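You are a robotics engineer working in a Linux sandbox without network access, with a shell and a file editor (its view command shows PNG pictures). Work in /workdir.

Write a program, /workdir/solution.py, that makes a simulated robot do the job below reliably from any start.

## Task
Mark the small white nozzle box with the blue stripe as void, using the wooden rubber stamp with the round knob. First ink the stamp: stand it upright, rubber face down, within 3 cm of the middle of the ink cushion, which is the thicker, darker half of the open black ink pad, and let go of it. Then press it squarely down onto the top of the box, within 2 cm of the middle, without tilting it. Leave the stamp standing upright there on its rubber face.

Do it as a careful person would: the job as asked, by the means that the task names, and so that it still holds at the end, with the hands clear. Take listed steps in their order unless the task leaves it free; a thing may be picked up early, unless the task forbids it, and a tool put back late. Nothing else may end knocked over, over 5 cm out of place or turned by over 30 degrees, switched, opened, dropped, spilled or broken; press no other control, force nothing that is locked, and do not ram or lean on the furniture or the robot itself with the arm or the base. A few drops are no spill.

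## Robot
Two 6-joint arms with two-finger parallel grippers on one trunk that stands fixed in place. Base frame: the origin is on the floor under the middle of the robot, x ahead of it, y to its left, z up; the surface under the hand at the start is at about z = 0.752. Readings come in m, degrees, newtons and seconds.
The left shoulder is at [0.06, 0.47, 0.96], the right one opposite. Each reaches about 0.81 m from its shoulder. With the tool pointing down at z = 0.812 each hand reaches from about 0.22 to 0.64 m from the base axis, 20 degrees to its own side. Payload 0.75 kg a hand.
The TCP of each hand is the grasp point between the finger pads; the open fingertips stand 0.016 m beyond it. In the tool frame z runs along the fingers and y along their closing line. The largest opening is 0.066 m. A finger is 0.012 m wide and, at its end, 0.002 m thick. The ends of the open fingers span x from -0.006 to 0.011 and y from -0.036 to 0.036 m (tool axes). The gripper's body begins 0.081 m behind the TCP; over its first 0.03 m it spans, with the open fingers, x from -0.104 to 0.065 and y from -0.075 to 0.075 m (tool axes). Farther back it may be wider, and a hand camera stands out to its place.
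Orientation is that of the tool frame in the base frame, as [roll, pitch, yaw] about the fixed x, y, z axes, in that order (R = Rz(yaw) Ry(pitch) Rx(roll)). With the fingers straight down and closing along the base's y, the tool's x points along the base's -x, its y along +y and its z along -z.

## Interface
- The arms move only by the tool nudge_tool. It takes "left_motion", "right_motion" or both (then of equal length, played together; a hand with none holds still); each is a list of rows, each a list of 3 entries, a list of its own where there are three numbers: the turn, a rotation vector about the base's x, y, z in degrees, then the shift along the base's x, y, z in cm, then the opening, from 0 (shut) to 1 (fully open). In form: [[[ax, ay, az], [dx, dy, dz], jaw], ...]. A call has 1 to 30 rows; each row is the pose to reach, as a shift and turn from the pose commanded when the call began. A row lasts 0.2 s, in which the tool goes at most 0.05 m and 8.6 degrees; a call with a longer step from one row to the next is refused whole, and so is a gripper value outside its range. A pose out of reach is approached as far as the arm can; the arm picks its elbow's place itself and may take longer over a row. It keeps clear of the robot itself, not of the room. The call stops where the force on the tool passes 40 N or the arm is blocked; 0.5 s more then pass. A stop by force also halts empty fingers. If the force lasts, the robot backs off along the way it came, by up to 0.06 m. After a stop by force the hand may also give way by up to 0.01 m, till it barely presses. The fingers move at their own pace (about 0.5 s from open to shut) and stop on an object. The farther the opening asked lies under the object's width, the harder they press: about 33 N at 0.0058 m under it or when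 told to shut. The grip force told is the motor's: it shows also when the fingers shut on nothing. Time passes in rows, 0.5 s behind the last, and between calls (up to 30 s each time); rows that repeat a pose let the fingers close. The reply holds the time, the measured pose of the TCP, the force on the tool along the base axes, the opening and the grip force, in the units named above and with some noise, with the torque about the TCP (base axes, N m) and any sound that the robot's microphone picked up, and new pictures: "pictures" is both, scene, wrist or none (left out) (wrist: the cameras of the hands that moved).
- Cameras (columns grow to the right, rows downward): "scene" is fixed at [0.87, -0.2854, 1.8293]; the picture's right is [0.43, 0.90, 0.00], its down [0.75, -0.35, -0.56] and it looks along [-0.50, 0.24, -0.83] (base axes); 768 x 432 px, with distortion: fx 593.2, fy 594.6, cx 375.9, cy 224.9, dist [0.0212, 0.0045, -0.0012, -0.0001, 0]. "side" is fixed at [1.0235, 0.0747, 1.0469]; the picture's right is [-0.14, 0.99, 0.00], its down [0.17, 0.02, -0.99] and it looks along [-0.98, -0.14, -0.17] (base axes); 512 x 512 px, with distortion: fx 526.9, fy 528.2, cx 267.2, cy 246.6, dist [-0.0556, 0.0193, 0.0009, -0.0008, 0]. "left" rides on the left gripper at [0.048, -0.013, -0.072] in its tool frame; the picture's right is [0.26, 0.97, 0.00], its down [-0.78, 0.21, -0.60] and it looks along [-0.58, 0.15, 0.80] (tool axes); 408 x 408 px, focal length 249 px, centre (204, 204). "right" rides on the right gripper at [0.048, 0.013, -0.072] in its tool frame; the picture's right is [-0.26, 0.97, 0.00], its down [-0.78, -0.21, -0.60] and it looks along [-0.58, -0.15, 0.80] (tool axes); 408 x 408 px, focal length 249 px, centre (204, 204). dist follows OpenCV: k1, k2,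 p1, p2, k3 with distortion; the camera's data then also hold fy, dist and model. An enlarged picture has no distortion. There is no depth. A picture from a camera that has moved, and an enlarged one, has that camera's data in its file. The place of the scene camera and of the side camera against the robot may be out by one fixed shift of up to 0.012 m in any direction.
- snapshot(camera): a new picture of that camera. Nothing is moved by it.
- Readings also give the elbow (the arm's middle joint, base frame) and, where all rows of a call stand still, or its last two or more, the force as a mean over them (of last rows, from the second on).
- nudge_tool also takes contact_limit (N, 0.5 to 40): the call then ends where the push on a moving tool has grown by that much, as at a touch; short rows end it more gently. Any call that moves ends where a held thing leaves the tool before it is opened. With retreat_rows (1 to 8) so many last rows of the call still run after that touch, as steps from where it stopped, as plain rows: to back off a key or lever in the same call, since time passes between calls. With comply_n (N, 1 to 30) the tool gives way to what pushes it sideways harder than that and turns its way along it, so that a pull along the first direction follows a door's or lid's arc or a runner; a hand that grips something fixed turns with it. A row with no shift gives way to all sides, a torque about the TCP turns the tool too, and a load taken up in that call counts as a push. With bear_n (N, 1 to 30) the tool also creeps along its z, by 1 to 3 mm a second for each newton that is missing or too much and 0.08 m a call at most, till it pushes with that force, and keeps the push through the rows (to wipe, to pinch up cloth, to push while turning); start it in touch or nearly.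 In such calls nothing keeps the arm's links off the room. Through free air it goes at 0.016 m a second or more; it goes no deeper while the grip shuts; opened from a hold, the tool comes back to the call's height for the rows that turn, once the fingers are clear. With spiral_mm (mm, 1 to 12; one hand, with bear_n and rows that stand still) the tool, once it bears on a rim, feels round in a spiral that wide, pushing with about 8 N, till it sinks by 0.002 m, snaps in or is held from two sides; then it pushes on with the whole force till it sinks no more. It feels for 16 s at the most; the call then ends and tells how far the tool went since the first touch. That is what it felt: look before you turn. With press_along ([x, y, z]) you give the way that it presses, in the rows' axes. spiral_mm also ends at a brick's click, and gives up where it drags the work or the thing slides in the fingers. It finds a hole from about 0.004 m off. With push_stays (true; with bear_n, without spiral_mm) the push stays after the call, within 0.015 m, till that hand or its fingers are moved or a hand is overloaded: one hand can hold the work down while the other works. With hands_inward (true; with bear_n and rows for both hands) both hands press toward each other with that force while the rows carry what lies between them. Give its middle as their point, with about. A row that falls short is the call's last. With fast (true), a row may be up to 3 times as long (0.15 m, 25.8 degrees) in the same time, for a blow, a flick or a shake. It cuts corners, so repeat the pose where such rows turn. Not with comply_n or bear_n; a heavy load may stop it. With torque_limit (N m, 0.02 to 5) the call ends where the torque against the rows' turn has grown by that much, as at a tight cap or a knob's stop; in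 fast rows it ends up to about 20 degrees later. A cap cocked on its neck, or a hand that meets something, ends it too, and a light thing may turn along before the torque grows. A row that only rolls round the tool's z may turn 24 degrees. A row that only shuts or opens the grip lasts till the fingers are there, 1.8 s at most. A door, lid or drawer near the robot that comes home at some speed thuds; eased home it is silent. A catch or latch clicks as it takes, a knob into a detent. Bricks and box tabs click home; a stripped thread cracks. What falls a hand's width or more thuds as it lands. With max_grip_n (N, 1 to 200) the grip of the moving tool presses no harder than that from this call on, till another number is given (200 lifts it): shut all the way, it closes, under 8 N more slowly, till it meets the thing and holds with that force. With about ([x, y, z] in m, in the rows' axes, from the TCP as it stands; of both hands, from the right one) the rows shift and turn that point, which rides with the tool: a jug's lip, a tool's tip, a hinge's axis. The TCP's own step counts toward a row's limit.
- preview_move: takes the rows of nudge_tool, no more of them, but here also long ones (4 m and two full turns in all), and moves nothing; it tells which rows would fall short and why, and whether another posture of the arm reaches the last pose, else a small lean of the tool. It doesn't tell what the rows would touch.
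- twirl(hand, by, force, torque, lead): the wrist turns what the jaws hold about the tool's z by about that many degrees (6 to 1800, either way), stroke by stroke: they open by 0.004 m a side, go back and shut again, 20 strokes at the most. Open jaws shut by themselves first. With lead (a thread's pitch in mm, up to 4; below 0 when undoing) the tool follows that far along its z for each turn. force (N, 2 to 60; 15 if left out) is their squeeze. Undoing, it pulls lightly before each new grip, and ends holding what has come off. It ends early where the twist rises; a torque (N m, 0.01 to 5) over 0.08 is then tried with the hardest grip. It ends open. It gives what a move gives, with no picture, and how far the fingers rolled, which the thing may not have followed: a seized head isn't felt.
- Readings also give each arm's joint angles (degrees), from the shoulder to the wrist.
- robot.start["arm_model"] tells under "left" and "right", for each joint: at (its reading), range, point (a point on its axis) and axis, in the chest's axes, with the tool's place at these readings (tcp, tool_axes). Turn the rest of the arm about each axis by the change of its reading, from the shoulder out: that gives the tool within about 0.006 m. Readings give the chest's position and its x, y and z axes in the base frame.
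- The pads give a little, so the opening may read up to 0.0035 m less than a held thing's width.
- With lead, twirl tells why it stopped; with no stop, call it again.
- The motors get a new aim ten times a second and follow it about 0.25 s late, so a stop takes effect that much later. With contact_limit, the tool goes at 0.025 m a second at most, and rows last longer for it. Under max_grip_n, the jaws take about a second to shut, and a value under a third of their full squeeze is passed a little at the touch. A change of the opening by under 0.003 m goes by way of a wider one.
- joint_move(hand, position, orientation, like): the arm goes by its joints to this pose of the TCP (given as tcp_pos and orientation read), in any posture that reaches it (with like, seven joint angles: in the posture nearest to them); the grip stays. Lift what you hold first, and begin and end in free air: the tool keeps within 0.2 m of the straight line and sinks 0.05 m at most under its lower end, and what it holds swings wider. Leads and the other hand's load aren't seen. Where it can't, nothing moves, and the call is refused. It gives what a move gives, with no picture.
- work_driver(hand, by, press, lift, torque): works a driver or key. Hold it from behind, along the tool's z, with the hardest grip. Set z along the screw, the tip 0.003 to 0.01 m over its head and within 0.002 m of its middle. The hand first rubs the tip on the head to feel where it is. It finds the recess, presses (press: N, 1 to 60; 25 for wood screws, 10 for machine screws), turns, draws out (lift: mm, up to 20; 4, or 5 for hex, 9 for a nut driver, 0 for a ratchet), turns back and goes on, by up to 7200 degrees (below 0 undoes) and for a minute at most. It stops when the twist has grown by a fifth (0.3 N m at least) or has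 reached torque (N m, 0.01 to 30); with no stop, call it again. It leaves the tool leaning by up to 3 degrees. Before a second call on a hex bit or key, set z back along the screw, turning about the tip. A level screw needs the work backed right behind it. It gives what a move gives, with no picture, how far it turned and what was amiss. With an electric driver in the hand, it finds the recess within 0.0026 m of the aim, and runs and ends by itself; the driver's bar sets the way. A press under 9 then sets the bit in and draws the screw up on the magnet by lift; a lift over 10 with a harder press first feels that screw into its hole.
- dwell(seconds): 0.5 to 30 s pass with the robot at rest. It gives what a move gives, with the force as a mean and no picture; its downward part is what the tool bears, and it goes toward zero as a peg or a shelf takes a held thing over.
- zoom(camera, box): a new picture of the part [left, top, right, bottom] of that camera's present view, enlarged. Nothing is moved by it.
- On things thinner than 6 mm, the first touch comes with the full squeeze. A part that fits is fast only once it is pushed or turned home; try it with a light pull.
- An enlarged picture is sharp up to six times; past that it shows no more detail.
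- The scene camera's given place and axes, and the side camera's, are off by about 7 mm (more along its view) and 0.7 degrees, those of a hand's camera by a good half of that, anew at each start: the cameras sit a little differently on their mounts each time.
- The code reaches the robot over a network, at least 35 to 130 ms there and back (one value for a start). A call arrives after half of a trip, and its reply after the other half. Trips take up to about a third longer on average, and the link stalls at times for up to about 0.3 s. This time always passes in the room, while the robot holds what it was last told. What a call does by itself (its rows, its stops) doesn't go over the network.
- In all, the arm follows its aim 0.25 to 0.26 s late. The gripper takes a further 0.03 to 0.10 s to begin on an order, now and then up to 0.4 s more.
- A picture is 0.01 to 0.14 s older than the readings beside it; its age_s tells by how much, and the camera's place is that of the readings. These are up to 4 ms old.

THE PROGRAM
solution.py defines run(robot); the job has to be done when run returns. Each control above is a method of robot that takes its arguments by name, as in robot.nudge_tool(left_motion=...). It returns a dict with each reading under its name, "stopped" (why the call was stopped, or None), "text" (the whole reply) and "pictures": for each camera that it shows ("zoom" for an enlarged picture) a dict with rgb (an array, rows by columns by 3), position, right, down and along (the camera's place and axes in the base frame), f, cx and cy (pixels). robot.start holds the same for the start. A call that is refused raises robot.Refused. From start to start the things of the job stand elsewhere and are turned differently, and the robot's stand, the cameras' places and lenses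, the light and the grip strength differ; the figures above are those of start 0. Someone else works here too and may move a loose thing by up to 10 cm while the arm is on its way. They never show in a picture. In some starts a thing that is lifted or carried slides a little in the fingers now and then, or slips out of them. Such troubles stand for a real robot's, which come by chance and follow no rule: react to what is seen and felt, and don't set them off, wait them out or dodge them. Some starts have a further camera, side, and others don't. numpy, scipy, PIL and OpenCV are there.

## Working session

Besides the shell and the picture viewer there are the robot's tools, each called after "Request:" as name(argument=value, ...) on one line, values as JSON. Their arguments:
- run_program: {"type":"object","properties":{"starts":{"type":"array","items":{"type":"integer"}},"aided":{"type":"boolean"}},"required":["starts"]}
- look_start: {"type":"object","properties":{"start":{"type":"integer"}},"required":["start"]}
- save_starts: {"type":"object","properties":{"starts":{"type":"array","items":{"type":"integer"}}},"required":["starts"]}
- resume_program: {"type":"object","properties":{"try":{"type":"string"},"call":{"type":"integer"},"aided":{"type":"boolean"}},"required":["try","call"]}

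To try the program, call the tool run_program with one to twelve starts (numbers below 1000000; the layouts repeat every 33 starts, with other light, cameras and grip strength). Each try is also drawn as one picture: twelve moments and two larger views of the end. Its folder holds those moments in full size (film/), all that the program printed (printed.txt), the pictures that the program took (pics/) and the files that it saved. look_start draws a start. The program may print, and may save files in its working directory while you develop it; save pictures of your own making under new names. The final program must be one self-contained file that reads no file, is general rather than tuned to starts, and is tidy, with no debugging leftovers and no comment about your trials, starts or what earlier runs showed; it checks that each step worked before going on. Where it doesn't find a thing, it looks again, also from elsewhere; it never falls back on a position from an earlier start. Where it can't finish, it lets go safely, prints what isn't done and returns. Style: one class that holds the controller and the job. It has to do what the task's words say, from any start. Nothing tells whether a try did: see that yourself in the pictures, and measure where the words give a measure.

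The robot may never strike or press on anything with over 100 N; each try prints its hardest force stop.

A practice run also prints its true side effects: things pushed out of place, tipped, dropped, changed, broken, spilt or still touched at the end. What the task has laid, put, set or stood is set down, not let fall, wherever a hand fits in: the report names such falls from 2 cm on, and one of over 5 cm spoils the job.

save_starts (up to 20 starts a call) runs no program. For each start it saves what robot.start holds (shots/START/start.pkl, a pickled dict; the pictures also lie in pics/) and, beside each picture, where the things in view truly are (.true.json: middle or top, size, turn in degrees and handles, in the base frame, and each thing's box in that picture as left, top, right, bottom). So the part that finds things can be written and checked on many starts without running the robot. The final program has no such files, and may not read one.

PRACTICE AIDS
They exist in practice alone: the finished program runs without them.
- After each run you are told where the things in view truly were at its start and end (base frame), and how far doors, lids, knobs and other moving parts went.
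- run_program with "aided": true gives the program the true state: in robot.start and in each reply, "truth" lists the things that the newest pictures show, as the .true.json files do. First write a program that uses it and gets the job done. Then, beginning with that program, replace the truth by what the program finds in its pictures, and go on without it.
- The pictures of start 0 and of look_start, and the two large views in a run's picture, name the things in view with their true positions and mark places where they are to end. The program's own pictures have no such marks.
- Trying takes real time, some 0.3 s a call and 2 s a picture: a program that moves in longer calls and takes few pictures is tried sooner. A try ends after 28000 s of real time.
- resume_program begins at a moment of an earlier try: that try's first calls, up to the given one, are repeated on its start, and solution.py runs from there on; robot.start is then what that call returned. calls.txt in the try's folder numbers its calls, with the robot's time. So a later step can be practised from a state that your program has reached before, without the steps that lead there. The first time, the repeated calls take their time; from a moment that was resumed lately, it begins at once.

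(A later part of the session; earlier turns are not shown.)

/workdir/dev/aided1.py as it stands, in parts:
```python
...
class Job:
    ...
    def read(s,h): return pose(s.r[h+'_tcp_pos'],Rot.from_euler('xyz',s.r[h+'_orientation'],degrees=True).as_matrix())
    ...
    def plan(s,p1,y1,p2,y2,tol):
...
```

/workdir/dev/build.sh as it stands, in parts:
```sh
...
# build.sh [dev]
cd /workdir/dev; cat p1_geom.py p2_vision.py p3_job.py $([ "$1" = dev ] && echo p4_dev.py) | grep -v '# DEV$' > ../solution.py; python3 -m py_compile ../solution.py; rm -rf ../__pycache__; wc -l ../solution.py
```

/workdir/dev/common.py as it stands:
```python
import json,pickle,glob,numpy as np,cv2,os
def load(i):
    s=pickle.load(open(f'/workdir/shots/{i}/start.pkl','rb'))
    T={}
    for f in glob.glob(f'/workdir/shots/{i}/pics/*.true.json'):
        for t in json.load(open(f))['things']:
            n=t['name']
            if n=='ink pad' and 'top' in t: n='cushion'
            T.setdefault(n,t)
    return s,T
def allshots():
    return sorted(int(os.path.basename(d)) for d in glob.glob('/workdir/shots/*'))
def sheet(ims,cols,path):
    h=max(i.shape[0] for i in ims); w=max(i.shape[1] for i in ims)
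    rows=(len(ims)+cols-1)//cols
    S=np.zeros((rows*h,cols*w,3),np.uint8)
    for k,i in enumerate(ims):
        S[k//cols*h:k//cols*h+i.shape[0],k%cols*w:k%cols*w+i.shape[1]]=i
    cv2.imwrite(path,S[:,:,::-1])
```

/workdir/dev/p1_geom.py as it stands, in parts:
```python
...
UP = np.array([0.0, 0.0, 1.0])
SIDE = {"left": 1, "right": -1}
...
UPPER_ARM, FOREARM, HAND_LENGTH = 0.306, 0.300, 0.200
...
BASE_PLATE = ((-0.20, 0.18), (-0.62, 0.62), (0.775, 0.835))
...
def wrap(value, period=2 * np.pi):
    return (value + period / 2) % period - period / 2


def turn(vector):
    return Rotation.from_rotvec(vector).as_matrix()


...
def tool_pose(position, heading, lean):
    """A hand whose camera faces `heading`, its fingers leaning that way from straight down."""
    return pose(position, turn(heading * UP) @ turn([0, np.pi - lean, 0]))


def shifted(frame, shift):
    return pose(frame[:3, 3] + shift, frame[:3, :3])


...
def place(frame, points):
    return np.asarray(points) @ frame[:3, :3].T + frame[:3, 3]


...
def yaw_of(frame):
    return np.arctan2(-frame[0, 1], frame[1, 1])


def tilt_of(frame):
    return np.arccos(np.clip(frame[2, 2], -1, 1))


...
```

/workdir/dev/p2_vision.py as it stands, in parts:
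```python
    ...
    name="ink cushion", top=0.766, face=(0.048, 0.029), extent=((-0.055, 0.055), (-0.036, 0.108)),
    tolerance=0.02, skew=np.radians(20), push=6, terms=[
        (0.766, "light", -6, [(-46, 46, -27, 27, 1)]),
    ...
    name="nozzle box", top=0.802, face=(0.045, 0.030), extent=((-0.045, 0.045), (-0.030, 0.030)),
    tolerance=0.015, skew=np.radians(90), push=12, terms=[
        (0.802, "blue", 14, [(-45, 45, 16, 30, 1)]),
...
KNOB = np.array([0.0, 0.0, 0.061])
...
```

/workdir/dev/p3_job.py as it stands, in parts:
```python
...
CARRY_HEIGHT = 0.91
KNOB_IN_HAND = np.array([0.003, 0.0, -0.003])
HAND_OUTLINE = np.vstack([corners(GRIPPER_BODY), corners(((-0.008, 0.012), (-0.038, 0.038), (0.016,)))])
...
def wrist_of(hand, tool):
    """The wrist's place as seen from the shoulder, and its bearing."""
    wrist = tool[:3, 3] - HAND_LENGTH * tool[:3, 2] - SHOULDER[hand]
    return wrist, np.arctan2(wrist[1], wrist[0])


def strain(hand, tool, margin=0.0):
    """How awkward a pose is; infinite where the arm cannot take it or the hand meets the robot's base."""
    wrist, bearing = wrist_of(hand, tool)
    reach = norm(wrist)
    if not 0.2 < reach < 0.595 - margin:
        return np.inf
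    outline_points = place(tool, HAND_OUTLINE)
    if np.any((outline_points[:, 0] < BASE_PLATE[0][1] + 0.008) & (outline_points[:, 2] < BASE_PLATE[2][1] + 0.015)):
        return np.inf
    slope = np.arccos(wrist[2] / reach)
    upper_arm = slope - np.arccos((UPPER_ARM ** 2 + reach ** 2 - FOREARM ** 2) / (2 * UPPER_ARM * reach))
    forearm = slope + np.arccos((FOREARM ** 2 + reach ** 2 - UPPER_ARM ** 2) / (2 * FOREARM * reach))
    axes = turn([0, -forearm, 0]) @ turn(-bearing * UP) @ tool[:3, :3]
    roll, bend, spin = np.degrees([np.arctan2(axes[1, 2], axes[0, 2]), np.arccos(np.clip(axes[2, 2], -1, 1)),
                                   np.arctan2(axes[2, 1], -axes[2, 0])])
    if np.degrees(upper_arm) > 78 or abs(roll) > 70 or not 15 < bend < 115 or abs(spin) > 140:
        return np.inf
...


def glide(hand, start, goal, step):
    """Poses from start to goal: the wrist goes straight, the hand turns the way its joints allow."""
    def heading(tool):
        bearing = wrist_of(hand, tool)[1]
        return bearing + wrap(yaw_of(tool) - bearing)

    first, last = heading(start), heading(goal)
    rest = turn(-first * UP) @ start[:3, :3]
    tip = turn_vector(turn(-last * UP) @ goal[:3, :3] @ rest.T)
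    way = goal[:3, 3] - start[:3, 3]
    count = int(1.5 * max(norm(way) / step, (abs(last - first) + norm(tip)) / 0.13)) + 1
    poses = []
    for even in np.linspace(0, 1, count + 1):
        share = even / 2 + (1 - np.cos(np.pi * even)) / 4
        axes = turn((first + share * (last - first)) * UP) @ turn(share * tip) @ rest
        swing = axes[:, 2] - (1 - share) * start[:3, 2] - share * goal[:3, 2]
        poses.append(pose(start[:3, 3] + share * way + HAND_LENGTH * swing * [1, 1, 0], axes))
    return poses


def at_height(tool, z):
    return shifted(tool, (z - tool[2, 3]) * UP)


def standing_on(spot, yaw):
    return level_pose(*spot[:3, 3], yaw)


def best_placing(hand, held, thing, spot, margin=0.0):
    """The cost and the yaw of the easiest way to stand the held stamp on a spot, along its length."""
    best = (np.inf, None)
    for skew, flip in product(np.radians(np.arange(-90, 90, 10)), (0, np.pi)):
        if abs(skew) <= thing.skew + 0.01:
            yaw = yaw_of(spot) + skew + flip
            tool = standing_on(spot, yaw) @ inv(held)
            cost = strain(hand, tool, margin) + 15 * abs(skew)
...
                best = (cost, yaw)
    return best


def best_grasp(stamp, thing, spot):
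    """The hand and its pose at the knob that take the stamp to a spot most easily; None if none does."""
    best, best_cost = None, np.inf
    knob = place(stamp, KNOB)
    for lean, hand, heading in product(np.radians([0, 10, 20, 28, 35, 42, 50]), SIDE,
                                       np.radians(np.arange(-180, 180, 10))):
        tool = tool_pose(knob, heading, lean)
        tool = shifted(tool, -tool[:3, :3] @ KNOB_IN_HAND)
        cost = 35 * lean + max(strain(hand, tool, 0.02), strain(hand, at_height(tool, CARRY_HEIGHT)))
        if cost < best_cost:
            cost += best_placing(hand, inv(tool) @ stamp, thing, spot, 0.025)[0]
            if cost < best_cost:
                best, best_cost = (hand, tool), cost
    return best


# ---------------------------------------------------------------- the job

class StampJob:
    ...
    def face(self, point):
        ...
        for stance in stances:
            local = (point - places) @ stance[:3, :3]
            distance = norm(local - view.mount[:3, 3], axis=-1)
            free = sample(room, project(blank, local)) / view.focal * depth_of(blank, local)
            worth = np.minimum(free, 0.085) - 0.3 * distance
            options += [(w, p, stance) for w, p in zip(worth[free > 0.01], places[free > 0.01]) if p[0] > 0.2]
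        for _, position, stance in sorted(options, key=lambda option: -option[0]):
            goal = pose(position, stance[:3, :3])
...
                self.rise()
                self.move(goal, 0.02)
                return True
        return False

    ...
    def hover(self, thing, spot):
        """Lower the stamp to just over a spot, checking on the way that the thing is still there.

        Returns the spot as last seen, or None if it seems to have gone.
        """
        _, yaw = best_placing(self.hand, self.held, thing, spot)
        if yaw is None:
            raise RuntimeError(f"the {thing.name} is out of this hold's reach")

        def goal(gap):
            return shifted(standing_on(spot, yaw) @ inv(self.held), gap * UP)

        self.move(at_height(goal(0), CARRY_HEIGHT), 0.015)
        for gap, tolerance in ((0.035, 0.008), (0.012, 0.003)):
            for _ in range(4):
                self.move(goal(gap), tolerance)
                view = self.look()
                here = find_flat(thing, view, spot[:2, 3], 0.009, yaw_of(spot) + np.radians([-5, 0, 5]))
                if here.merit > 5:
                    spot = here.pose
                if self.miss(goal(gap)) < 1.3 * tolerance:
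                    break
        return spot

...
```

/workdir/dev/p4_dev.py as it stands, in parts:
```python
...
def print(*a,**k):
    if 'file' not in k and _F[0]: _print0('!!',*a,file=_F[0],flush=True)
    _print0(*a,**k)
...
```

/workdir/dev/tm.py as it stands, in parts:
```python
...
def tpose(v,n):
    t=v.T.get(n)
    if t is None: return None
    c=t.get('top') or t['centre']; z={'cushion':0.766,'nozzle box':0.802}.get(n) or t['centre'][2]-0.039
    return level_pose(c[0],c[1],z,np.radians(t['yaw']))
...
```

Request:
run_program(starts=[100,101,102,103,104,105])

```text
start 100: the program ran to its end; ended at 156 s after 68 calls; force stops 0; side effects: none; picture: runs/009_start100/film.png
truly, at the start (base frame, m): rubber stamp middle [0.214, -0.033, 0.791], turned -90.0 degrees; ink pad top [0.425, -0.206, 0.766], turned -3.0 degrees; nozzle box middle [0.417, -0.338, 0.777], turned -162.0 degrees; probe switch middle [0.363, 0.17, 0.789], turned to -0.0 degrees (shut 0.0, open 60.0); ink pad middle [0.427, -0.17, 0.76], turned -3.0 degrees; laser height probe middle [0.418, 0.17, 0.767], turned 0.0 degrees
truly, at the end (base frame, m): rubber stamp middle [0.419, -0.335, 0.841], turned 15.0 degrees; ink pad top [0.425, -0.206, 0.766], turned -3.0 degrees; nozzle box middle [0.417, -0.338, 0.777], turned -162.0 degrees; CLEAR key middle [0.436, 0.501, 0.812], slid to -0.0 (shut 0.0, open 0.002); GAS key middle [0.453, 0.479, 0.812], slid to -0.0 (shut 0.0, open 0.002); HOLD key middle [0.471, 0.456, 0.812], slid to -0.0 (shut 0.0, open 0.002); HOME key middle [0.459, 0.519, 0.812], slid to -0.0 (shut 0.0, open 0.002); RUN key middle [0.488, 0.434, 0.812], slid to -0.0 (shut 0.0, open 0.002); DEL key middle [0.476, 0.497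, 0.812], slid to -0.0 (shut 0.0, open 0.002); REC key middle [0.494, 0.474, 0.812], slid to -0.0 (shut 0.0, open 0.002); pendant enabling button middle [0.505, 0.345, 0.796], slid to -0.0 (shut 0.0, open 0.003); pendant stop button middle [0.56, 0.321, 0.836], slid to 0.0 (shut 0.0, open 0.006); teach pendant middle [0.506, 0.489, 0.785], turned -142.0 degrees; probe switch middle [0.363, 0.17, 0.789], turned to -0.0 degrees (shut 0.0, open 60.0); ink pad middle [0.427, -0.17, 0.76], turned -3.0 degrees; laser height probe middle [0.418, 0.17, 0.767], turned 0.0 degrees
truly, parts that move: probe switch turns from 0 (shut) to 60 (open) degrees: -0 at the start, -0 to -0 on the way, -0 at the end; CLEAR key slides from 0 (shut) to 2 (open) mm: -0 at the start, -0 to -0 on the way, -0 at the end; GAS key slides from 0 (shut) to 2 (open) mm: -0 at the start, -0 to -0 on the way, -0 at the end; HOLD key slides from 0 (shut) to 2 (open) mm: -0 at the start, -0 to -0 on the way, -0 at the end; HOME key slides from 0 (shut) to 2 (open) mm: -0 at the start, -0 to -0 on the way, -0 at the end; RUN key slides from 0 (shut) to 2 (open) mm: -0 at the start, -0 to -0 on the way, -0 at the end; DEL key slides from 0 (shut) to 2 (open) mm: -0 at the start, -0 to -0 on the way, -0 at the end; REC key slides from 0 (shut) to 2 (open) mm: -0 at the start, -0 to -0 on the way, -0 at the end
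calls 68 views 27 cpu 42

start 101: the program ran to its end; ended at 168 s after 74 calls; force stops 0; side effects: none; picture: runs/009_start101/film.png
truly, at the start (base frame, m): rubber stamp middle [0.342, -0.037, 0.791], turned -90.0 degrees; ink pad top [0.484, -0.118, 0.766], turned -110.0 degrees; nozzle box middle [0.295, -0.247, 0.777], turned 94.0 degrees; ink pad middle [0.518, -0.13, 0.76], turned -110.0 degrees; probe switch middle [0.44, 0.181, 0.789], turned to -0.0 degrees (shut 0.0, open 60.0); laser height probe middle [0.496, 0.181, 0.767], turned 0.0 degrees; clear spatter guard middle [0.667, -0.4, 0.787], turned -90.0 degrees
truly, at the end (base frame, m): rubber stamp middle [0.299, -0.243, 0.841], turned -84.0 degrees; ink pad top [0.484, -0.118, 0.766], turned -110.0 degrees; nozzle box middle [0.295, -0.247, 0.777], turned 95.0 degrees; GAS key middle [0.453, 0.529, 0.812], slid to -0.0 (shut 0.0, open 0.002); CLEAR key middle [0.436, 0.551, 0.812], slid to -0.0 (shut 0.0, open 0.002); HOLD key middle [0.471, 0.506, 0.812], slid to -0.0 (shut 0.0, open 0.002); RUN key middle [0.489, 0.484, 0.812], slid to -0.0 (shut 0.0, open 0.002); DEL key middle [0.476, 0.547, 0.812], slid to -0.0 (shut 0.0, open 0.002); HOME key middle [0.459, 0.569, 0.812], slid to -0.0 (shut 0.0, open 0.002); REC key middle [0.494, 0.524, 0.812], slid to -0.0 (shut 0.0, open 0.002); SPEED key middle [0.511, 0.502, 0.812], slid to -0.0 (shut 0.0, open 0.002); pendant enabling button middle [0.505, 0.395, 0.796], slid to -0.0 (shut 0.0, open 0.003); pendant stop button middle [0.561, 0.371, 0.836], slid to 0.0 (shut 0.0, open 0.006); Y plus key middle [0.499, 0.564, 0.812], slid to -0.0 (shut 0.0, open 0.002); Z plus key middle [0.482, 0.587, 0.812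], slid to -0.0 (shut 0.0, open 0.002); X plus key middle [0.517, 0.542, 0.812], slid to -0.0 (shut 0.0, open 0.002)
truly, parts that move: probe switch turns from 0 (shut) to 60 (open) degrees: -0 at the start, -0 to -0 on the way, -0 at the end; GAS key slides from 0 (shut) to 2 (open) mm: -0 at the start, -0 to -0 on the way, -0 at the end; CLEAR key slides from 0 (shut) to 2 (open) mm: -0 at the start, -0 to -0 on the way, -0 at the end; HOLD key slides from 0 (shut) to 2 (open) mm: -0 at the start, -0 to -0 on the way, -0 at the end; RUN key slides from 0 (shut) to 2 (open) mm: -0 at the start, -0 to -0 on the way, -0 at the end; pendant enabling button slides from 0 (shut) to 3 (open) mm: -0 at the start, -0 to -0 on the way, -0 at the end; DEL key slides from 0 (shut) to 2 (open) mm: -0 at the start, -0 to -0 on the way, -0 at the end; HOME key slides from 0 (shut) to 2 (open) mm: -0 at the start, -0 to -0 on the way, -0 at the end
calls 74 views 29 cpu 45

start 102: the program ran to its end; ended at 179 s after 76 calls; force stops 0; side effects: none; picture: runs/009_start102/film.png
truly, at the start (base frame, m): rubber stamp middle [0.347, 0.126, 0.791], turned -90.0 degrees; ink pad top [0.466, -0.167, 0.766], turned -36.0 degrees; nozzle box middle [0.294, -0.246, 0.777], turned 6.0 degrees; ink pad middle [0.487, -0.137, 0.76], turned -36.0 degrees; probe switch middle [0.39, 0.22, 0.789], turned to -0.0 degrees (shut 0.0, open 60.0); laser height probe middle [0.446, 0.22, 0.767], turned 0.0 degrees; clear spatter guard middle [0.717, -0.4, 0.787], turned -90.0 degrees
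truly, at the end (base frame, m): rubber stamp middle [0.297, -0.243, 0.841], turned 3.0 degrees; ink pad top [0.466, -0.167, 0.766], turned -36.0 degrees; nozzle box middle [0.294, -0.246, 0.777], turned 6.0 degrees; probe switch middle [0.39, 0.22, 0.789], turned to -0.0 degrees (shut 0.0, open 60.0); laser height probe middle [0.446, 0.22, 0.767], turned 0.0 degrees; teach pendant middle [0.556, 0.538, 0.785], turned -142.0 degrees; ink pad middle [0.487, -0.137, 0.76], turned -36.0 degrees
truly, parts that move: probe switch turns from 0 (shut) to 60 (open) degrees: -0 at the start, -0 to -0 on the way, -0 at the end; CLEAR key slides from 0 (shut) to 2 (open) mm: -0 at the start, -0 to -0 on the way, -0 at the end; GAS key slides from 0 (shut) to 2 (open) mm: -0 at the start, -0 to -0 on the way, -0 at the end; HOLD key slides from 0 (shut) to 2 (open) mm: -0 at the start, -0 to -0 on the way, -0 at the end; RUN key slides from 0 (shut) to 2 (open) mm: -0 at the start, -0 to -0 on the way, -0 at the end; HOME key slides from 0 (shut) to 2 (open) mm: -0 at the start, -0 to -0 on the way, -0 at the end; DEL key slides from 0 (shut) to 2 (open) mm: -0 at the start, -0 to -0 on the way, -0 at the end; REC key slides from 0 (shut) to 2 (open) mm: -0 at the start, -0 to -0 on the way, -0 at the end
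calls 76 views 29 cpu 44

start 103: the program ran to its end; ended at 73 s after 28 calls; force stops 0; side effects: stamp is still touched; picture: runs/009_start103/film.png
truly, at the start (base frame, m): rubber stamp middle [0.313, 0.189, 0.791], turned -90.0 degrees; ink pad top [0.53, -0.071, 0.766], turned 52.0 degrees; nozzle box middle [0.411, -0.289, 0.777], turned -75.0 degrees; ink pad middle [0.502, -0.048, 0.76], turned 52.0 degrees; probe switch middle [0.39, 0.22, 0.789], turned to -0.0 degrees (shut 0.0, open 60.0); laser height probe middle [0.446, 0.22, 0.767], turned 0.0 degrees
truly, at the end (base frame, m): rubber stamp middle [0.247, -0.128, 0.889], turned -170.0 degrees; ink pad top [0.53, -0.071, 0.766], turned 52.0 degrees; nozzle box middle [0.411, -0.289, 0.777], turned -75.0 degrees; ink pad middle [0.502, -0.048, 0.76], turned 52.0 degrees; probe switch middle [0.39, 0.22, 0.789], turned to -0.0 degrees (shut 0.0, open 60.0); laser height probe middle [0.446, 0.22, 0.767], turned 0.0 degrees
truly, parts that move: probe switch turns from 0 (shut) to 60 (open) degrees: -0 at the start, -0 to -0 on the way, -0 at the end; SPEED key slides from 0 (shut) to 2 (open) mm: -0 at the start, -0 to -0 on the way, -0 at the end; RESET key slides from 0 (shut) to 2 (open) mm: -0 at the start, -0 to -0 on the way, -0 at the end; pendant stop button slides from 0 (shut) to 6 (open) mm: 0 at the start, 0 to 0 on the way, 0 at the end; pendant enabling button slides from 0 (shut) to 3 (open) mm: -0 at the start, -0 to -0 on the way, -0 at the end
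Setback: the ink cushion is out of this hold's reach
Setback: the ink cushion is out of this hold's reach
Setback: the ink cushion is out of this hold's reach
calls 28 views 13 cpu 19

start 104: the program ran to its end; ended at 159 s after 68 calls; force stops 0; side effects: none; picture: runs/009_start104/film.png
truly, at the start (base frame, m): rubber stamp middle [0.308, 0.283, 0.791], turned -90.0 degrees; ink pad top [0.284, 0.011, 0.766], turned -115.0 degrees; nozzle box middle [0.372, -0.15, 0.777], turned 18.0 degrees; ink pad middle [0.317, -0.004, 0.76], turned -115.0 degrees; probe switch middle [0.386, 0.42, 0.789], turned to -0.0 degrees (shut 0.0, open 60.0); laser height probe middle [0.442, 0.42, 0.767], turned 0.0 degrees
truly, at the end (base frame, m): rubber stamp middle [0.374, -0.149, 0.841], turned -160.0 degrees; ink pad top [0.284, 0.011, 0.766], turned -115.0 degrees; nozzle box middle [0.372, -0.15, 0.777], turned 18.0 degrees; probe switch middle [0.386, 0.42, 0.789], turned to -0.0 degrees (shut 0.0, open 60.0); laser height probe middle [0.442, 0.42, 0.767], turned 0.0 degrees
truly, parts that move: probe switch turns from 0 (shut) to 60 (open) degrees: -0 at the start, -0 to -0 on the way, -0 at the end; pendant enabling button slides from 0 (shut) to 3 (open) mm: -0 at the start, -0 to -0 on the way, -0 at the end; pendant stop button slides from 0 (shut) to 6 (open) mm: 0 at the start, 0 to 0 on the way, 0 at the end
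calls 68 views 27 cpu 44

start 105: the program ran to its end; ended at 155 s after 70 calls; force stops 0; side effects: none; picture: runs/009_start105/film.png
truly, at the start (base frame, m): rubber stamp middle [0.515, -0.063, 0.791], turned -90.0 degrees; ink pad top [0.305, -0.098, 0.766], turned 178.0 degrees; nozzle box middle [0.402, -0.353, 0.777], turned -14.0 degrees; CLEAR key middle [0.486, 0.501, 0.812], slid to -0.0 (shut 0.0, open 0.002); HOME key middle [0.509, 0.519, 0.812], slid to -0.0 (shut 0.0, open 0.002); Z plus key middle [0.531, 0.537, 0.812], slid to -0.0 (shut 0.0, open 0.002); GAS key middle [0.503, 0.479, 0.812], slid to -0.0 (shut 0.0, open 0.002); DEL key middle [0.526, 0.497, 0.812], slid to -0.0 (shut 0.0, open 0.002); Z minus key middle [0.554, 0.555, 0.812], slid to -0.0 (shut 0.0, open 0.002); Y plus key middle [0.549, 0.515, 0.812], slid to -0.0 (shut 0.0, open 0.002); Y minus key middle [0.572, 0.532, 0.812], slid to -0.0 (shut 0.0, open 0.002); HOLD key middle [0.521, 0.456, 0.812], slid to -0.0 (shut 0.0, open 0.002); REC key middle [0.544, 0.474, 0.812], slid to -0.0 (shut 0.0, open 0.002); X plus key middle [0.567, 0.492, 0.812], slid to -0.0 (shut 0.0, open 0.002); X minus key middle [0.589, 0.51, 0.812], slid to -0.0 (shut 0.0, open 0.002); RUN key middle [0.538, 0.434, 0.812], slid to -0.0 (shut 0.0, open 0.002)
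truly, at the end (base frame, m): rubber stamp middle [0.403, -0.35, 0.841], turned -16.0 degrees; ink pad top [0.305, -0.098, 0.766], turned 178.0 degrees; nozzle box middle [0.402, -0.353, 0.777], turned -14.0 degrees; CLEAR key middle [0.486, 0.501, 0.812], slid to -0.0 (shut 0.0, open 0.002); GAS key middle [0.503, 0.479, 0.812], slid to -0.0 (shut 0.0, open 0.002); HOLD key middle [0.521, 0.456, 0.812], slid to -0.0 (shut 0.0, open 0.002); HOME key middle [0.509, 0.519, 0.812], slid to -0.0 (shut 0.0, open 0.002); DEL key middle [0.526, 0.497, 0.812], slid to -0.0 (shut 0.0, open 0.002); RUN key middle [0.538, 0.434, 0.812], slid to -0.0 (shut 0.0, open 0.002); REC key middle [0.544, 0.474, 0.812], slid to -0.0 (shut 0.0, open 0.002); Z plus key middle [0.531, 0.537, 0.812], slid to -0.0 (shut 0.0, open 0.002); SPEED key middle [0.561, 0.452, 0.812], slid to -0.0 (shut 0.0, open 0.002); Y plus key middle [0.549, 0.515, 0.812], slid to -0.0 (shut 0.0, open 0.002); X plus key middle [0.567, 0.492, 0.812], slid to -0.0 (shut 0.0, open 0.002); pendant enabling button middle [0.555, 0.345, 0.796], slid to -0.0 (shut 0.0, open 0.003); Z minus key middle [0.554, 0.555, 0.812], slid to -0.0 (shut 0.0, open 0.002)
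truly, parts that move: CLEAR key slides from 0 (shut) to 2 (open) mm: -0 at the start, -0 to -0 on the way, -0 at the end; HOME key slides from 0 (shut) to 2 (open) mm: -0 at the start, -0 to -0 on the way, -0 at the end; Z plus key slides from 0 (shut) to 2 (open) mm: -0 at the start, -0 to -0 on the way, -0 at the end; GAS key slides from 0 (shut) to 2 (open) mm: -0 at the start, -0 to -0 on the way, -0 at the end; DEL key slides from 0 (shut) to 2 (open) mm: -0 at the start, -0 to -0 on the way, -0 at the end; Z minus key slides from 0 (shut) to 2 (open) mm: -0 at the start, -0 to -0 on the way, -0 at the end; Y plus key slides from 0 (shut) to 2 (open) mm: -0 at the start, -0 to -0 on the way, -0 at the end; Y minus key slides from 0 (shut) to 2 (open) mm: -0 at the start, -0 to -0 on the way, -0 at the end
calls 70 views 27 cpu 40
```

```bash
cd /workdir; grep -v '^  #.* n1 ' runs/009_start103/trace.txt | cut -c1-150 | sed -n '3,48p'; for d in runs/009_*; do echo $d $(grep -c 'grid None' $d/trace.txt) $(grep -o 'w2[0-9.]*\|w[01][0-9.]*' $d/trace.txt | uniq | tr '\n' ' '); grep best_grasp $d/trace.txt | tr '\n' ' '; echo; done
```

```text
  #1 t5.7 l n18 d[10,367,5] -> [298,419,1061] F[12,-4,4] w65.9   
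  #2 t9.1 r n14 d[-75,-241,66] -> [302,-427,1054] F[12,3,3] w66.1   
STAMP_ON ink cushion
SEEK_FLAT ink cushion
  #3 zoom {'camera': 'scene', 'box': [0, 137, 744, 432]}
    view2 scene (435, 768, 3)
    find_flat ion h0.52 [524,-81,766] y50 t0.0 m17.4 sh1.00 (3.0s)
  #4 t16.5 r n19 d[180,338,-93] -> [479,-92,959] F[-10,-10,-2] w66.1   
    view3 r grid 83 err [2,5,-2] [2,1,-1]
    find_flat ion h0.15 [533,-66,766] y50 t0.0 m21.1 sh1.00 (0.8s)
SEEK_STAMP
  #6 zoom {'camera': 'scene', 'box': [0, 137, 744, 432]}
    view4 scene (435, 768, 3)
    find_stamp [317,192,766] y90 t0.4 ov0.90 sh1.00 (1.4s)
  #7 t24.6 r n19 d[-181,-333,93] -> [301,-422,1054] F[7,3,2] w66.1   
  #8 t27.8 l n13 d[-3,-229,-95] -> [289,198,965] F[-8,10,-1] w65.9   
    view5 l grid 82 err [4,1,-4] [1,-3,-1]
    find_stamp [315,195,753] y90 t0.3 ov0.90 sh1.00 (1.2s)
    best_grasp right head60 lean50 (0.3s)
PICK
  #10 t34.2 l n13 d[6,222,89] -> [298,412,1050] F[2,-3,-8] w65.9   
  #11 t40.0 r n26 d[-22,549,-93] -> [277,122,956] F[-4,-15,2] w66.1   
  #12 t41.8 r n6 d[0,5,-76] -> [275,128,886] F[-1,3,5] w66.1   
    view6 r grid 39 err [8,2,1] [1,2,-2]
    fit_stamp [316,194,750] y90 t0.2 ov0.85 sh0.92 (0.6s)
  #14 t45.5 r n5 d[20,42,-49] -> [294,168,831] F[-4,-17,6] w66.1   
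    view7 r grid None err [8,2,1] [1,2,-2]
    fit_stamp [316,194,749] y89 t0.7 ov0.78 sh0.99 (0.7s)
  #16 t48.9 r n4 d[16,28,-21] -> [310,196,810] F[-6,-23,6] w66.1   
    view8 r grid None err [8,2,1] [1,2,-2]
    fit_stamp [318,194,748] y89 t1.3 ov0.81 sh0.93 (0.4s)
  #18 t51.9 r n3 d[0,0,0] -> [310,196,810] F[-4,-13,6] w26.5   
    view9 r grid None err [8,2,1] [1,2,-2]
    fit_stamp [321,194,746] y89 t3.6 ov0.80 sh0.85 (0.6s)
  #20 t56.1 r n9 d[0,0,99] -> [311,194,874] F[0,-1,-9] w26.5   
  #21 t57.6 r n5 d[-1,2,35] -> [311,198,908] F[2,2,-8] w26.5   
SEEK_FLAT ink cushion
  #22 t63.2 r n25 d[-66,-325,0] -> [244,-123,940] F[3,14,-7] w26.5   
  #23 t64.8 r n5 d[1,-5,-32] -> [244,-130,915] F[0,9,0] w26.5   
    view10 r grid 40 err [2,-3,-6] [1,2,-3]
    fit_stamp [245,-130,846] y8 t2.2 ov0.88 sh0.85 (0.4s)
    find_flat ion h0.15 [533,-66,766] y50 t0.0 m11.8 sh1.00 (0.7s)
HOVER ink cushion
!! Setback: the ink cushion is out of this hold's reach
RECOVER
STAMP_ON ink cushion
runs/009_start100 0 w0 w1 w2 w27.5 w27.4 w27.8 w10 w27.8 w11 w27.8 w12 w27.8 w13 w14 w15 w16 w17 w18 w19 w20 w27.1 w21 w27.1 w22 w27.1 w23 w27.1 w24 w26.9 w25 w26
    best_grasp right head10 lean0 (0.2s)     best_grasp right head20 lean0 (0.4s) 
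runs/009_start101 2 w0 w1 w2 w27.0 w10 w27.0 w11 w27.0 w12 w27.0 w13 w14 w15 w16 w17 w18 w19 w20 w21 w22 w26.8 w23 w26.8 w24 w26.8 w25 w26.8 w26 w27.0 w27 w28
    best_grasp right head60 lean10 (0.2s)     best_grasp right head30 lean10 (0.3s) 
runs/009_start102 2 w0 w1 w2 w27.4 w28.1 w10 w28.1 w11 w28.1 w12 w28.1 w13 w28.3 w14 w28.3 w15 w16 w17 w18 w19 w20 w21 w22 w28.5 w23 w28.5 w24 w28.4 w25 w28.4 w26 w28.3 w27 w28
    best_grasp right head60 lean28 (0.2s)     best_grasp right head20 lean0 (0.4s) 
runs/009_start103 3 w0 w1 w2 w26.5 w10 w26.5 w11 w26.5 w12
    best_grasp right head60 lean50 (0.3s) 
runs/009_start104 4 w0 w1 w2 w28.6 w28.5 w10 w28.5 w11 w28.4 w12 w28.4 w13 w14 w15 w16 w17 w18 w19 w20 w27.8 w21 w27.8 w22 w27.8 w23 w27.8 w24 w27.8 w25 w26
    best_grasp left head-40 lean0 (0.2s)     best_grasp right head80 lean0 (0.5s) 
runs/009_start105 4 w0 w1 w2 w26.8 w27.2 w10 w27.2 w11 w27.2 w12 w27.2 w13 w14 w15 w16 w17 w18 w19 w20 w27.6 w21 w28.0 w22 w28.0 w23 w28.0 w24 w27.9 w27.7 w25 w26
    best_grasp right head40 lean28 (0.1s)     best_grasp right head40 lean0 (0.4s) 
```

```bash
cd /workdir/dev; python3 - <<'EOF'
s=open('p3_job.py').read()
a=s.index('def strain('); b=s.index('def glide(')
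s=s[:a]+'''def strain(hand, tool, margin=0.0):
    """How awkward a pose is; infinite where the arm cannot take it or the hand meets the robot's base.

    A margin of 1 leaves room for the corrections that follow a plan.
    """
    wrist, bearing = wrist_of(hand, tool)
    reach = norm(wrist)
    if not 0.2 < reach < 0.596 - 0.024 * margin:
        return np.inf
    x, _, z = place(tool, HAND_OUTLINE).T
    if np.any((x < BASE_PLATE[0][1] + 0.008 * margin) & (z < BASE_PLATE[2][1] + 0.015)):
        return np.inf
    slope = np.arccos(wrist[2] / reach)
    upper_arm = slope - np.arccos((UPPER_ARM ** 2 + reach ** 2 - FOREARM ** 2) / (2 * UPPER_ARM * reach))
    forearm = slope + np.arccos((FOREARM ** 2 + reach ** 2 - UPPER_ARM ** 2) / (2 * FOREARM * reach))
    axes = turn([0, -forearm, 0]) @ turn(-bearing * UP) @ tool[:3, :3]
    roll, bend, spin = np.degrees([np.arctan2(axes[1, 2], axes[0, 2]), np.arccos(np.clip(axes[2, 2], -1, 1)),
                                   np.arctan2(axes[2, 1], -axes[2, 0])])
    if min(2 * (80 - np.degrees(upper_arm)), 85 - abs(roll), bend - 8, 123 - bend, 155 - abs(spin)) < 10 * margin:
        return np.inf
    return 250 * max(0, reach - 0.53) + abs(roll) / 10 + (spin / 50) ** 2


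'''+s[b:]
a=s.index('def best_placing('); b=s.index('# ---------------------------------------------------------------- the job')
s=s[:a]+'''def best_placing(hand, held, spot, margin=0.0):
    """The cost and the yaw of the easiest way to stand the held stamp on a spot, best along its length."""
    best = (np.inf, None)
    for skew in np.radians(np.arange(-180, 180, 10)):
        tool = standing_on(spot, yaw_of(spot) + skew) @ inv(held)
        cost = strain(hand, tool, margin) + 20 * np.sin(skew) ** 2
        if cost < best[0] and strain(hand, at_height(tool, CARRY_HEIGHT), margin / 2) < np.inf:
            best = (cost, yaw_of(spot) + skew)
    return best


def best_grasp(stamp, spot):
    """The hand and its pose at the knob that take the stamp to a spot most easily; None if none does."""
    best, best_cost = None, np.inf
    knob = place(stamp, KNOB)
    for lean, hand, heading in product(np.radians([0, 10, 18, 25, 31, 37, 43]), SIDE,
                                       np.radians(np.arange(-180, 180, 10))):
        tool = tool_pose(knob, heading, lean)
        tool = shifted(tool, -tool[:3, :3] @ KNOB_IN_HAND)
        cost = 60 * lean ** 2 + max(strain(hand, tool, 0.8), strain(hand, at_height(tool, CARRY_HEIGHT)))
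        if cost < best_cost:
            cost += best_placing(hand, inv(tool) @ stamp, spot, 1.0)[0]
            if cost < best_cost:
                best, best_cost = (hand, tool), cost
    return best


'''+s[b:]
s=s.replace("best_placing(self.hand, self.held, thing, spot)","best_placing(self.hand, self.held, spot)").replace("best_grasp(stamp, thing, spot)","best_grasp(stamp, spot)")
s=s.replace("if strain(self.hand, goal) < 13:","if strain(self.hand, goal, 0.8) < 16:")
open('p3_job.py','w').write(s)
s=open('p2_vision.py').read()
s=s.replace(" skew=np.radians(20),","").replace(" skew=np.radians(90),","")
open('p2_vision.py','w').write(s)
EOF
cat > t_plan.py <<'EOF'
from common import *
from p3_job import *
from tm import tpose
from multiprocessing import Pool
def d(st,sp):
    p=best_grasp(st,sp)
    if not p: return 'NONE',st
    y=best_placing(p[0],inv(p[1])@st,sp)[1]
    return f"{p[0][0]}{180-np.degrees(tilt_of(p[1])):.0f}/{abs(np.degrees(wrap(y-yaw_of(sp),np.pi))):.0f}",standing_on(sp,y)
def job(i):
    v=SimpleNamespace(T=load(i)[1]); rs=np.random.RandomState(i); o=f'{i}: '
    for k in range(7):
        P=[tpose(v,n) for n in('rubber stamp','cushion','nozzle box')]
        if k:
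            a=rs.uniform(0,7); j=k%3; P[j]=shifted(P[j],0.09*np.array([np.cos(a),np.sin(a),0])); P[j][0,3]=max(P[j][0,3],0.22)
        a,st=d(P[0],P[1]); b,_=d(standing_on(P[1],yaw_of(st)),P[2]); o+=f'{a} {b} | '
    return o
if __name__=='__main__':
    with Pool(2) as P: print('\n'.join(P.map(job,range(20))))
EOF
OMP_NUM_THREADS=1 python3 t_plan.py
```

```text
0: l10/0 r18/10 | l10/10 r0/0 | l10/0 r18/10 | l10/0 r18/10 | l10/10 r0/0 | l10/0 r18/10 | l10/0 r18/10 | 
1: r0/0 r0/0 | r0/0 r0/0 | r0/0 r0/0 | r0/0 r0/0 | r0/0 r0/0 | r0/0 r0/0 | r10/10 r0/0 | 
2: r10/0 r10/0 | r10/0 r0/0 | r10/0 r10/0 | r10/0 r10/0 | r10/0 r0/0 | r10/0 r10/0 | r10/0 r10/0 | 
3: r31/0 r0/0 | r31/0 r0/0 | r31/0 r0/0 | NONE r0/0 | r31/0 r0/0 | r31/0 r0/0 | r43/0 r0/0 | 
4: r43/10 r18/10 | NONE r43/10 | r43/10 r18/10 | NONE r18/10 | r43/0 r18/10 | r43/10 r18/10 | NONE r18/10 | 
5: l0/0 r10/0 | l0/0 r18/10 | l0/0 r10/0 | l0/0 r10/0 | l10/0 r18/10 | l0/0 r10/0 | l0/0 r10/0 | 
6: r18/10 r0/0 | r18/10 r0/0 | r18/10 r0/0 | r25/0 r0/0 | r18/10 r10/0 | r18/10 r0/0 | r10/0 r0/0 | 
7: l37/30 r18/10 | l37/40 r37/0 | l37/30 r18/10 | l31/30 r18/10 | NONE r10/10 | l37/30 r25/10 | r25/20 r18/10 | 
8: l0/0 r18/10 | l18/0 r18/10 | l0/0 r25/10 | l0/0 r18/10 | l0/0 r10/0 | l0/0 r25/10 | l0/0 r18/10 | 
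9: r18/0 r0/0 | r18/10 r10/0 | r18/0 r0/0 | r10/10 r0/0 | r18/10 r10/0 | r18/0 r0/0 | NONE r0/0 | 
10: r25/20 r0/0 | r25/20 r0/0 | r25/20 r0/0 | r18/0 r0/0 | r25/20 r0/0 | r25/20 r0/0 | NONE r0/0 | 
11: l10/0 r10/0 | l10/0 r25/10 | l10/0 r10/0 | l10/0 r10/0 | l25/10 r0/0 | l10/0 r10/0 | l10/0 r10/0 | 
12: l0/0 r37/0 | l0/0 NONE | l0/0 r37/0 | l0/0 r37/0 | l0/0 r18/10 | l0/0 r37/0 | l10/0 r37/0 | 
13: l25/0 r0/0 | r25/10 r0/0 | l25/0 r0/0 | l25/10 r0/0 | l25/10 r18/10 | l25/0 r0/0 | r25/10 r0/0 | 
14: r10/0 r0/0 | r10/0 r0/0 | r10/0 r0/0 | r18/10 r0/0 | r10/0 r0/0 | r10/0 r0/0 | r25/20 r0/0 | 
15: l31/10 r0/0 | r37/0 r0/0 | l31/10 r0/0 | l31/20 r0/0 | l18/10 r0/0 | l31/10 r0/0 | r18/10 r0/0 | 
16: l31/0 r18/10 | l18/10 r43/0 | l31/0 r18/10 | l31/0 r18/10 | l43/10 r43/0 | l31/0 r18/10 | l31/0 r18/10 | 
17: r31/0 r0/0 | l31/20 r0/0 | r31/0 r0/0 | NONE r0/0 | r31/0 r0/0 | r31/0 r0/0 | r18/10 r0/0 | 
18: r43/30 r43/0 | r31/30 r25/0 | r43/30 r43/0 | r43/30 r43/0 | NONE NONE | r43/30 r43/0 | r43/20 r43/0 | 
19: r10/0 r0/0 | r10/0 r18/0 | r10/0 r0/0 | r18/10 r0/0 | r10/0 r18/0 | r10/0 r0/0 | r25/10 r0/0 | 
```

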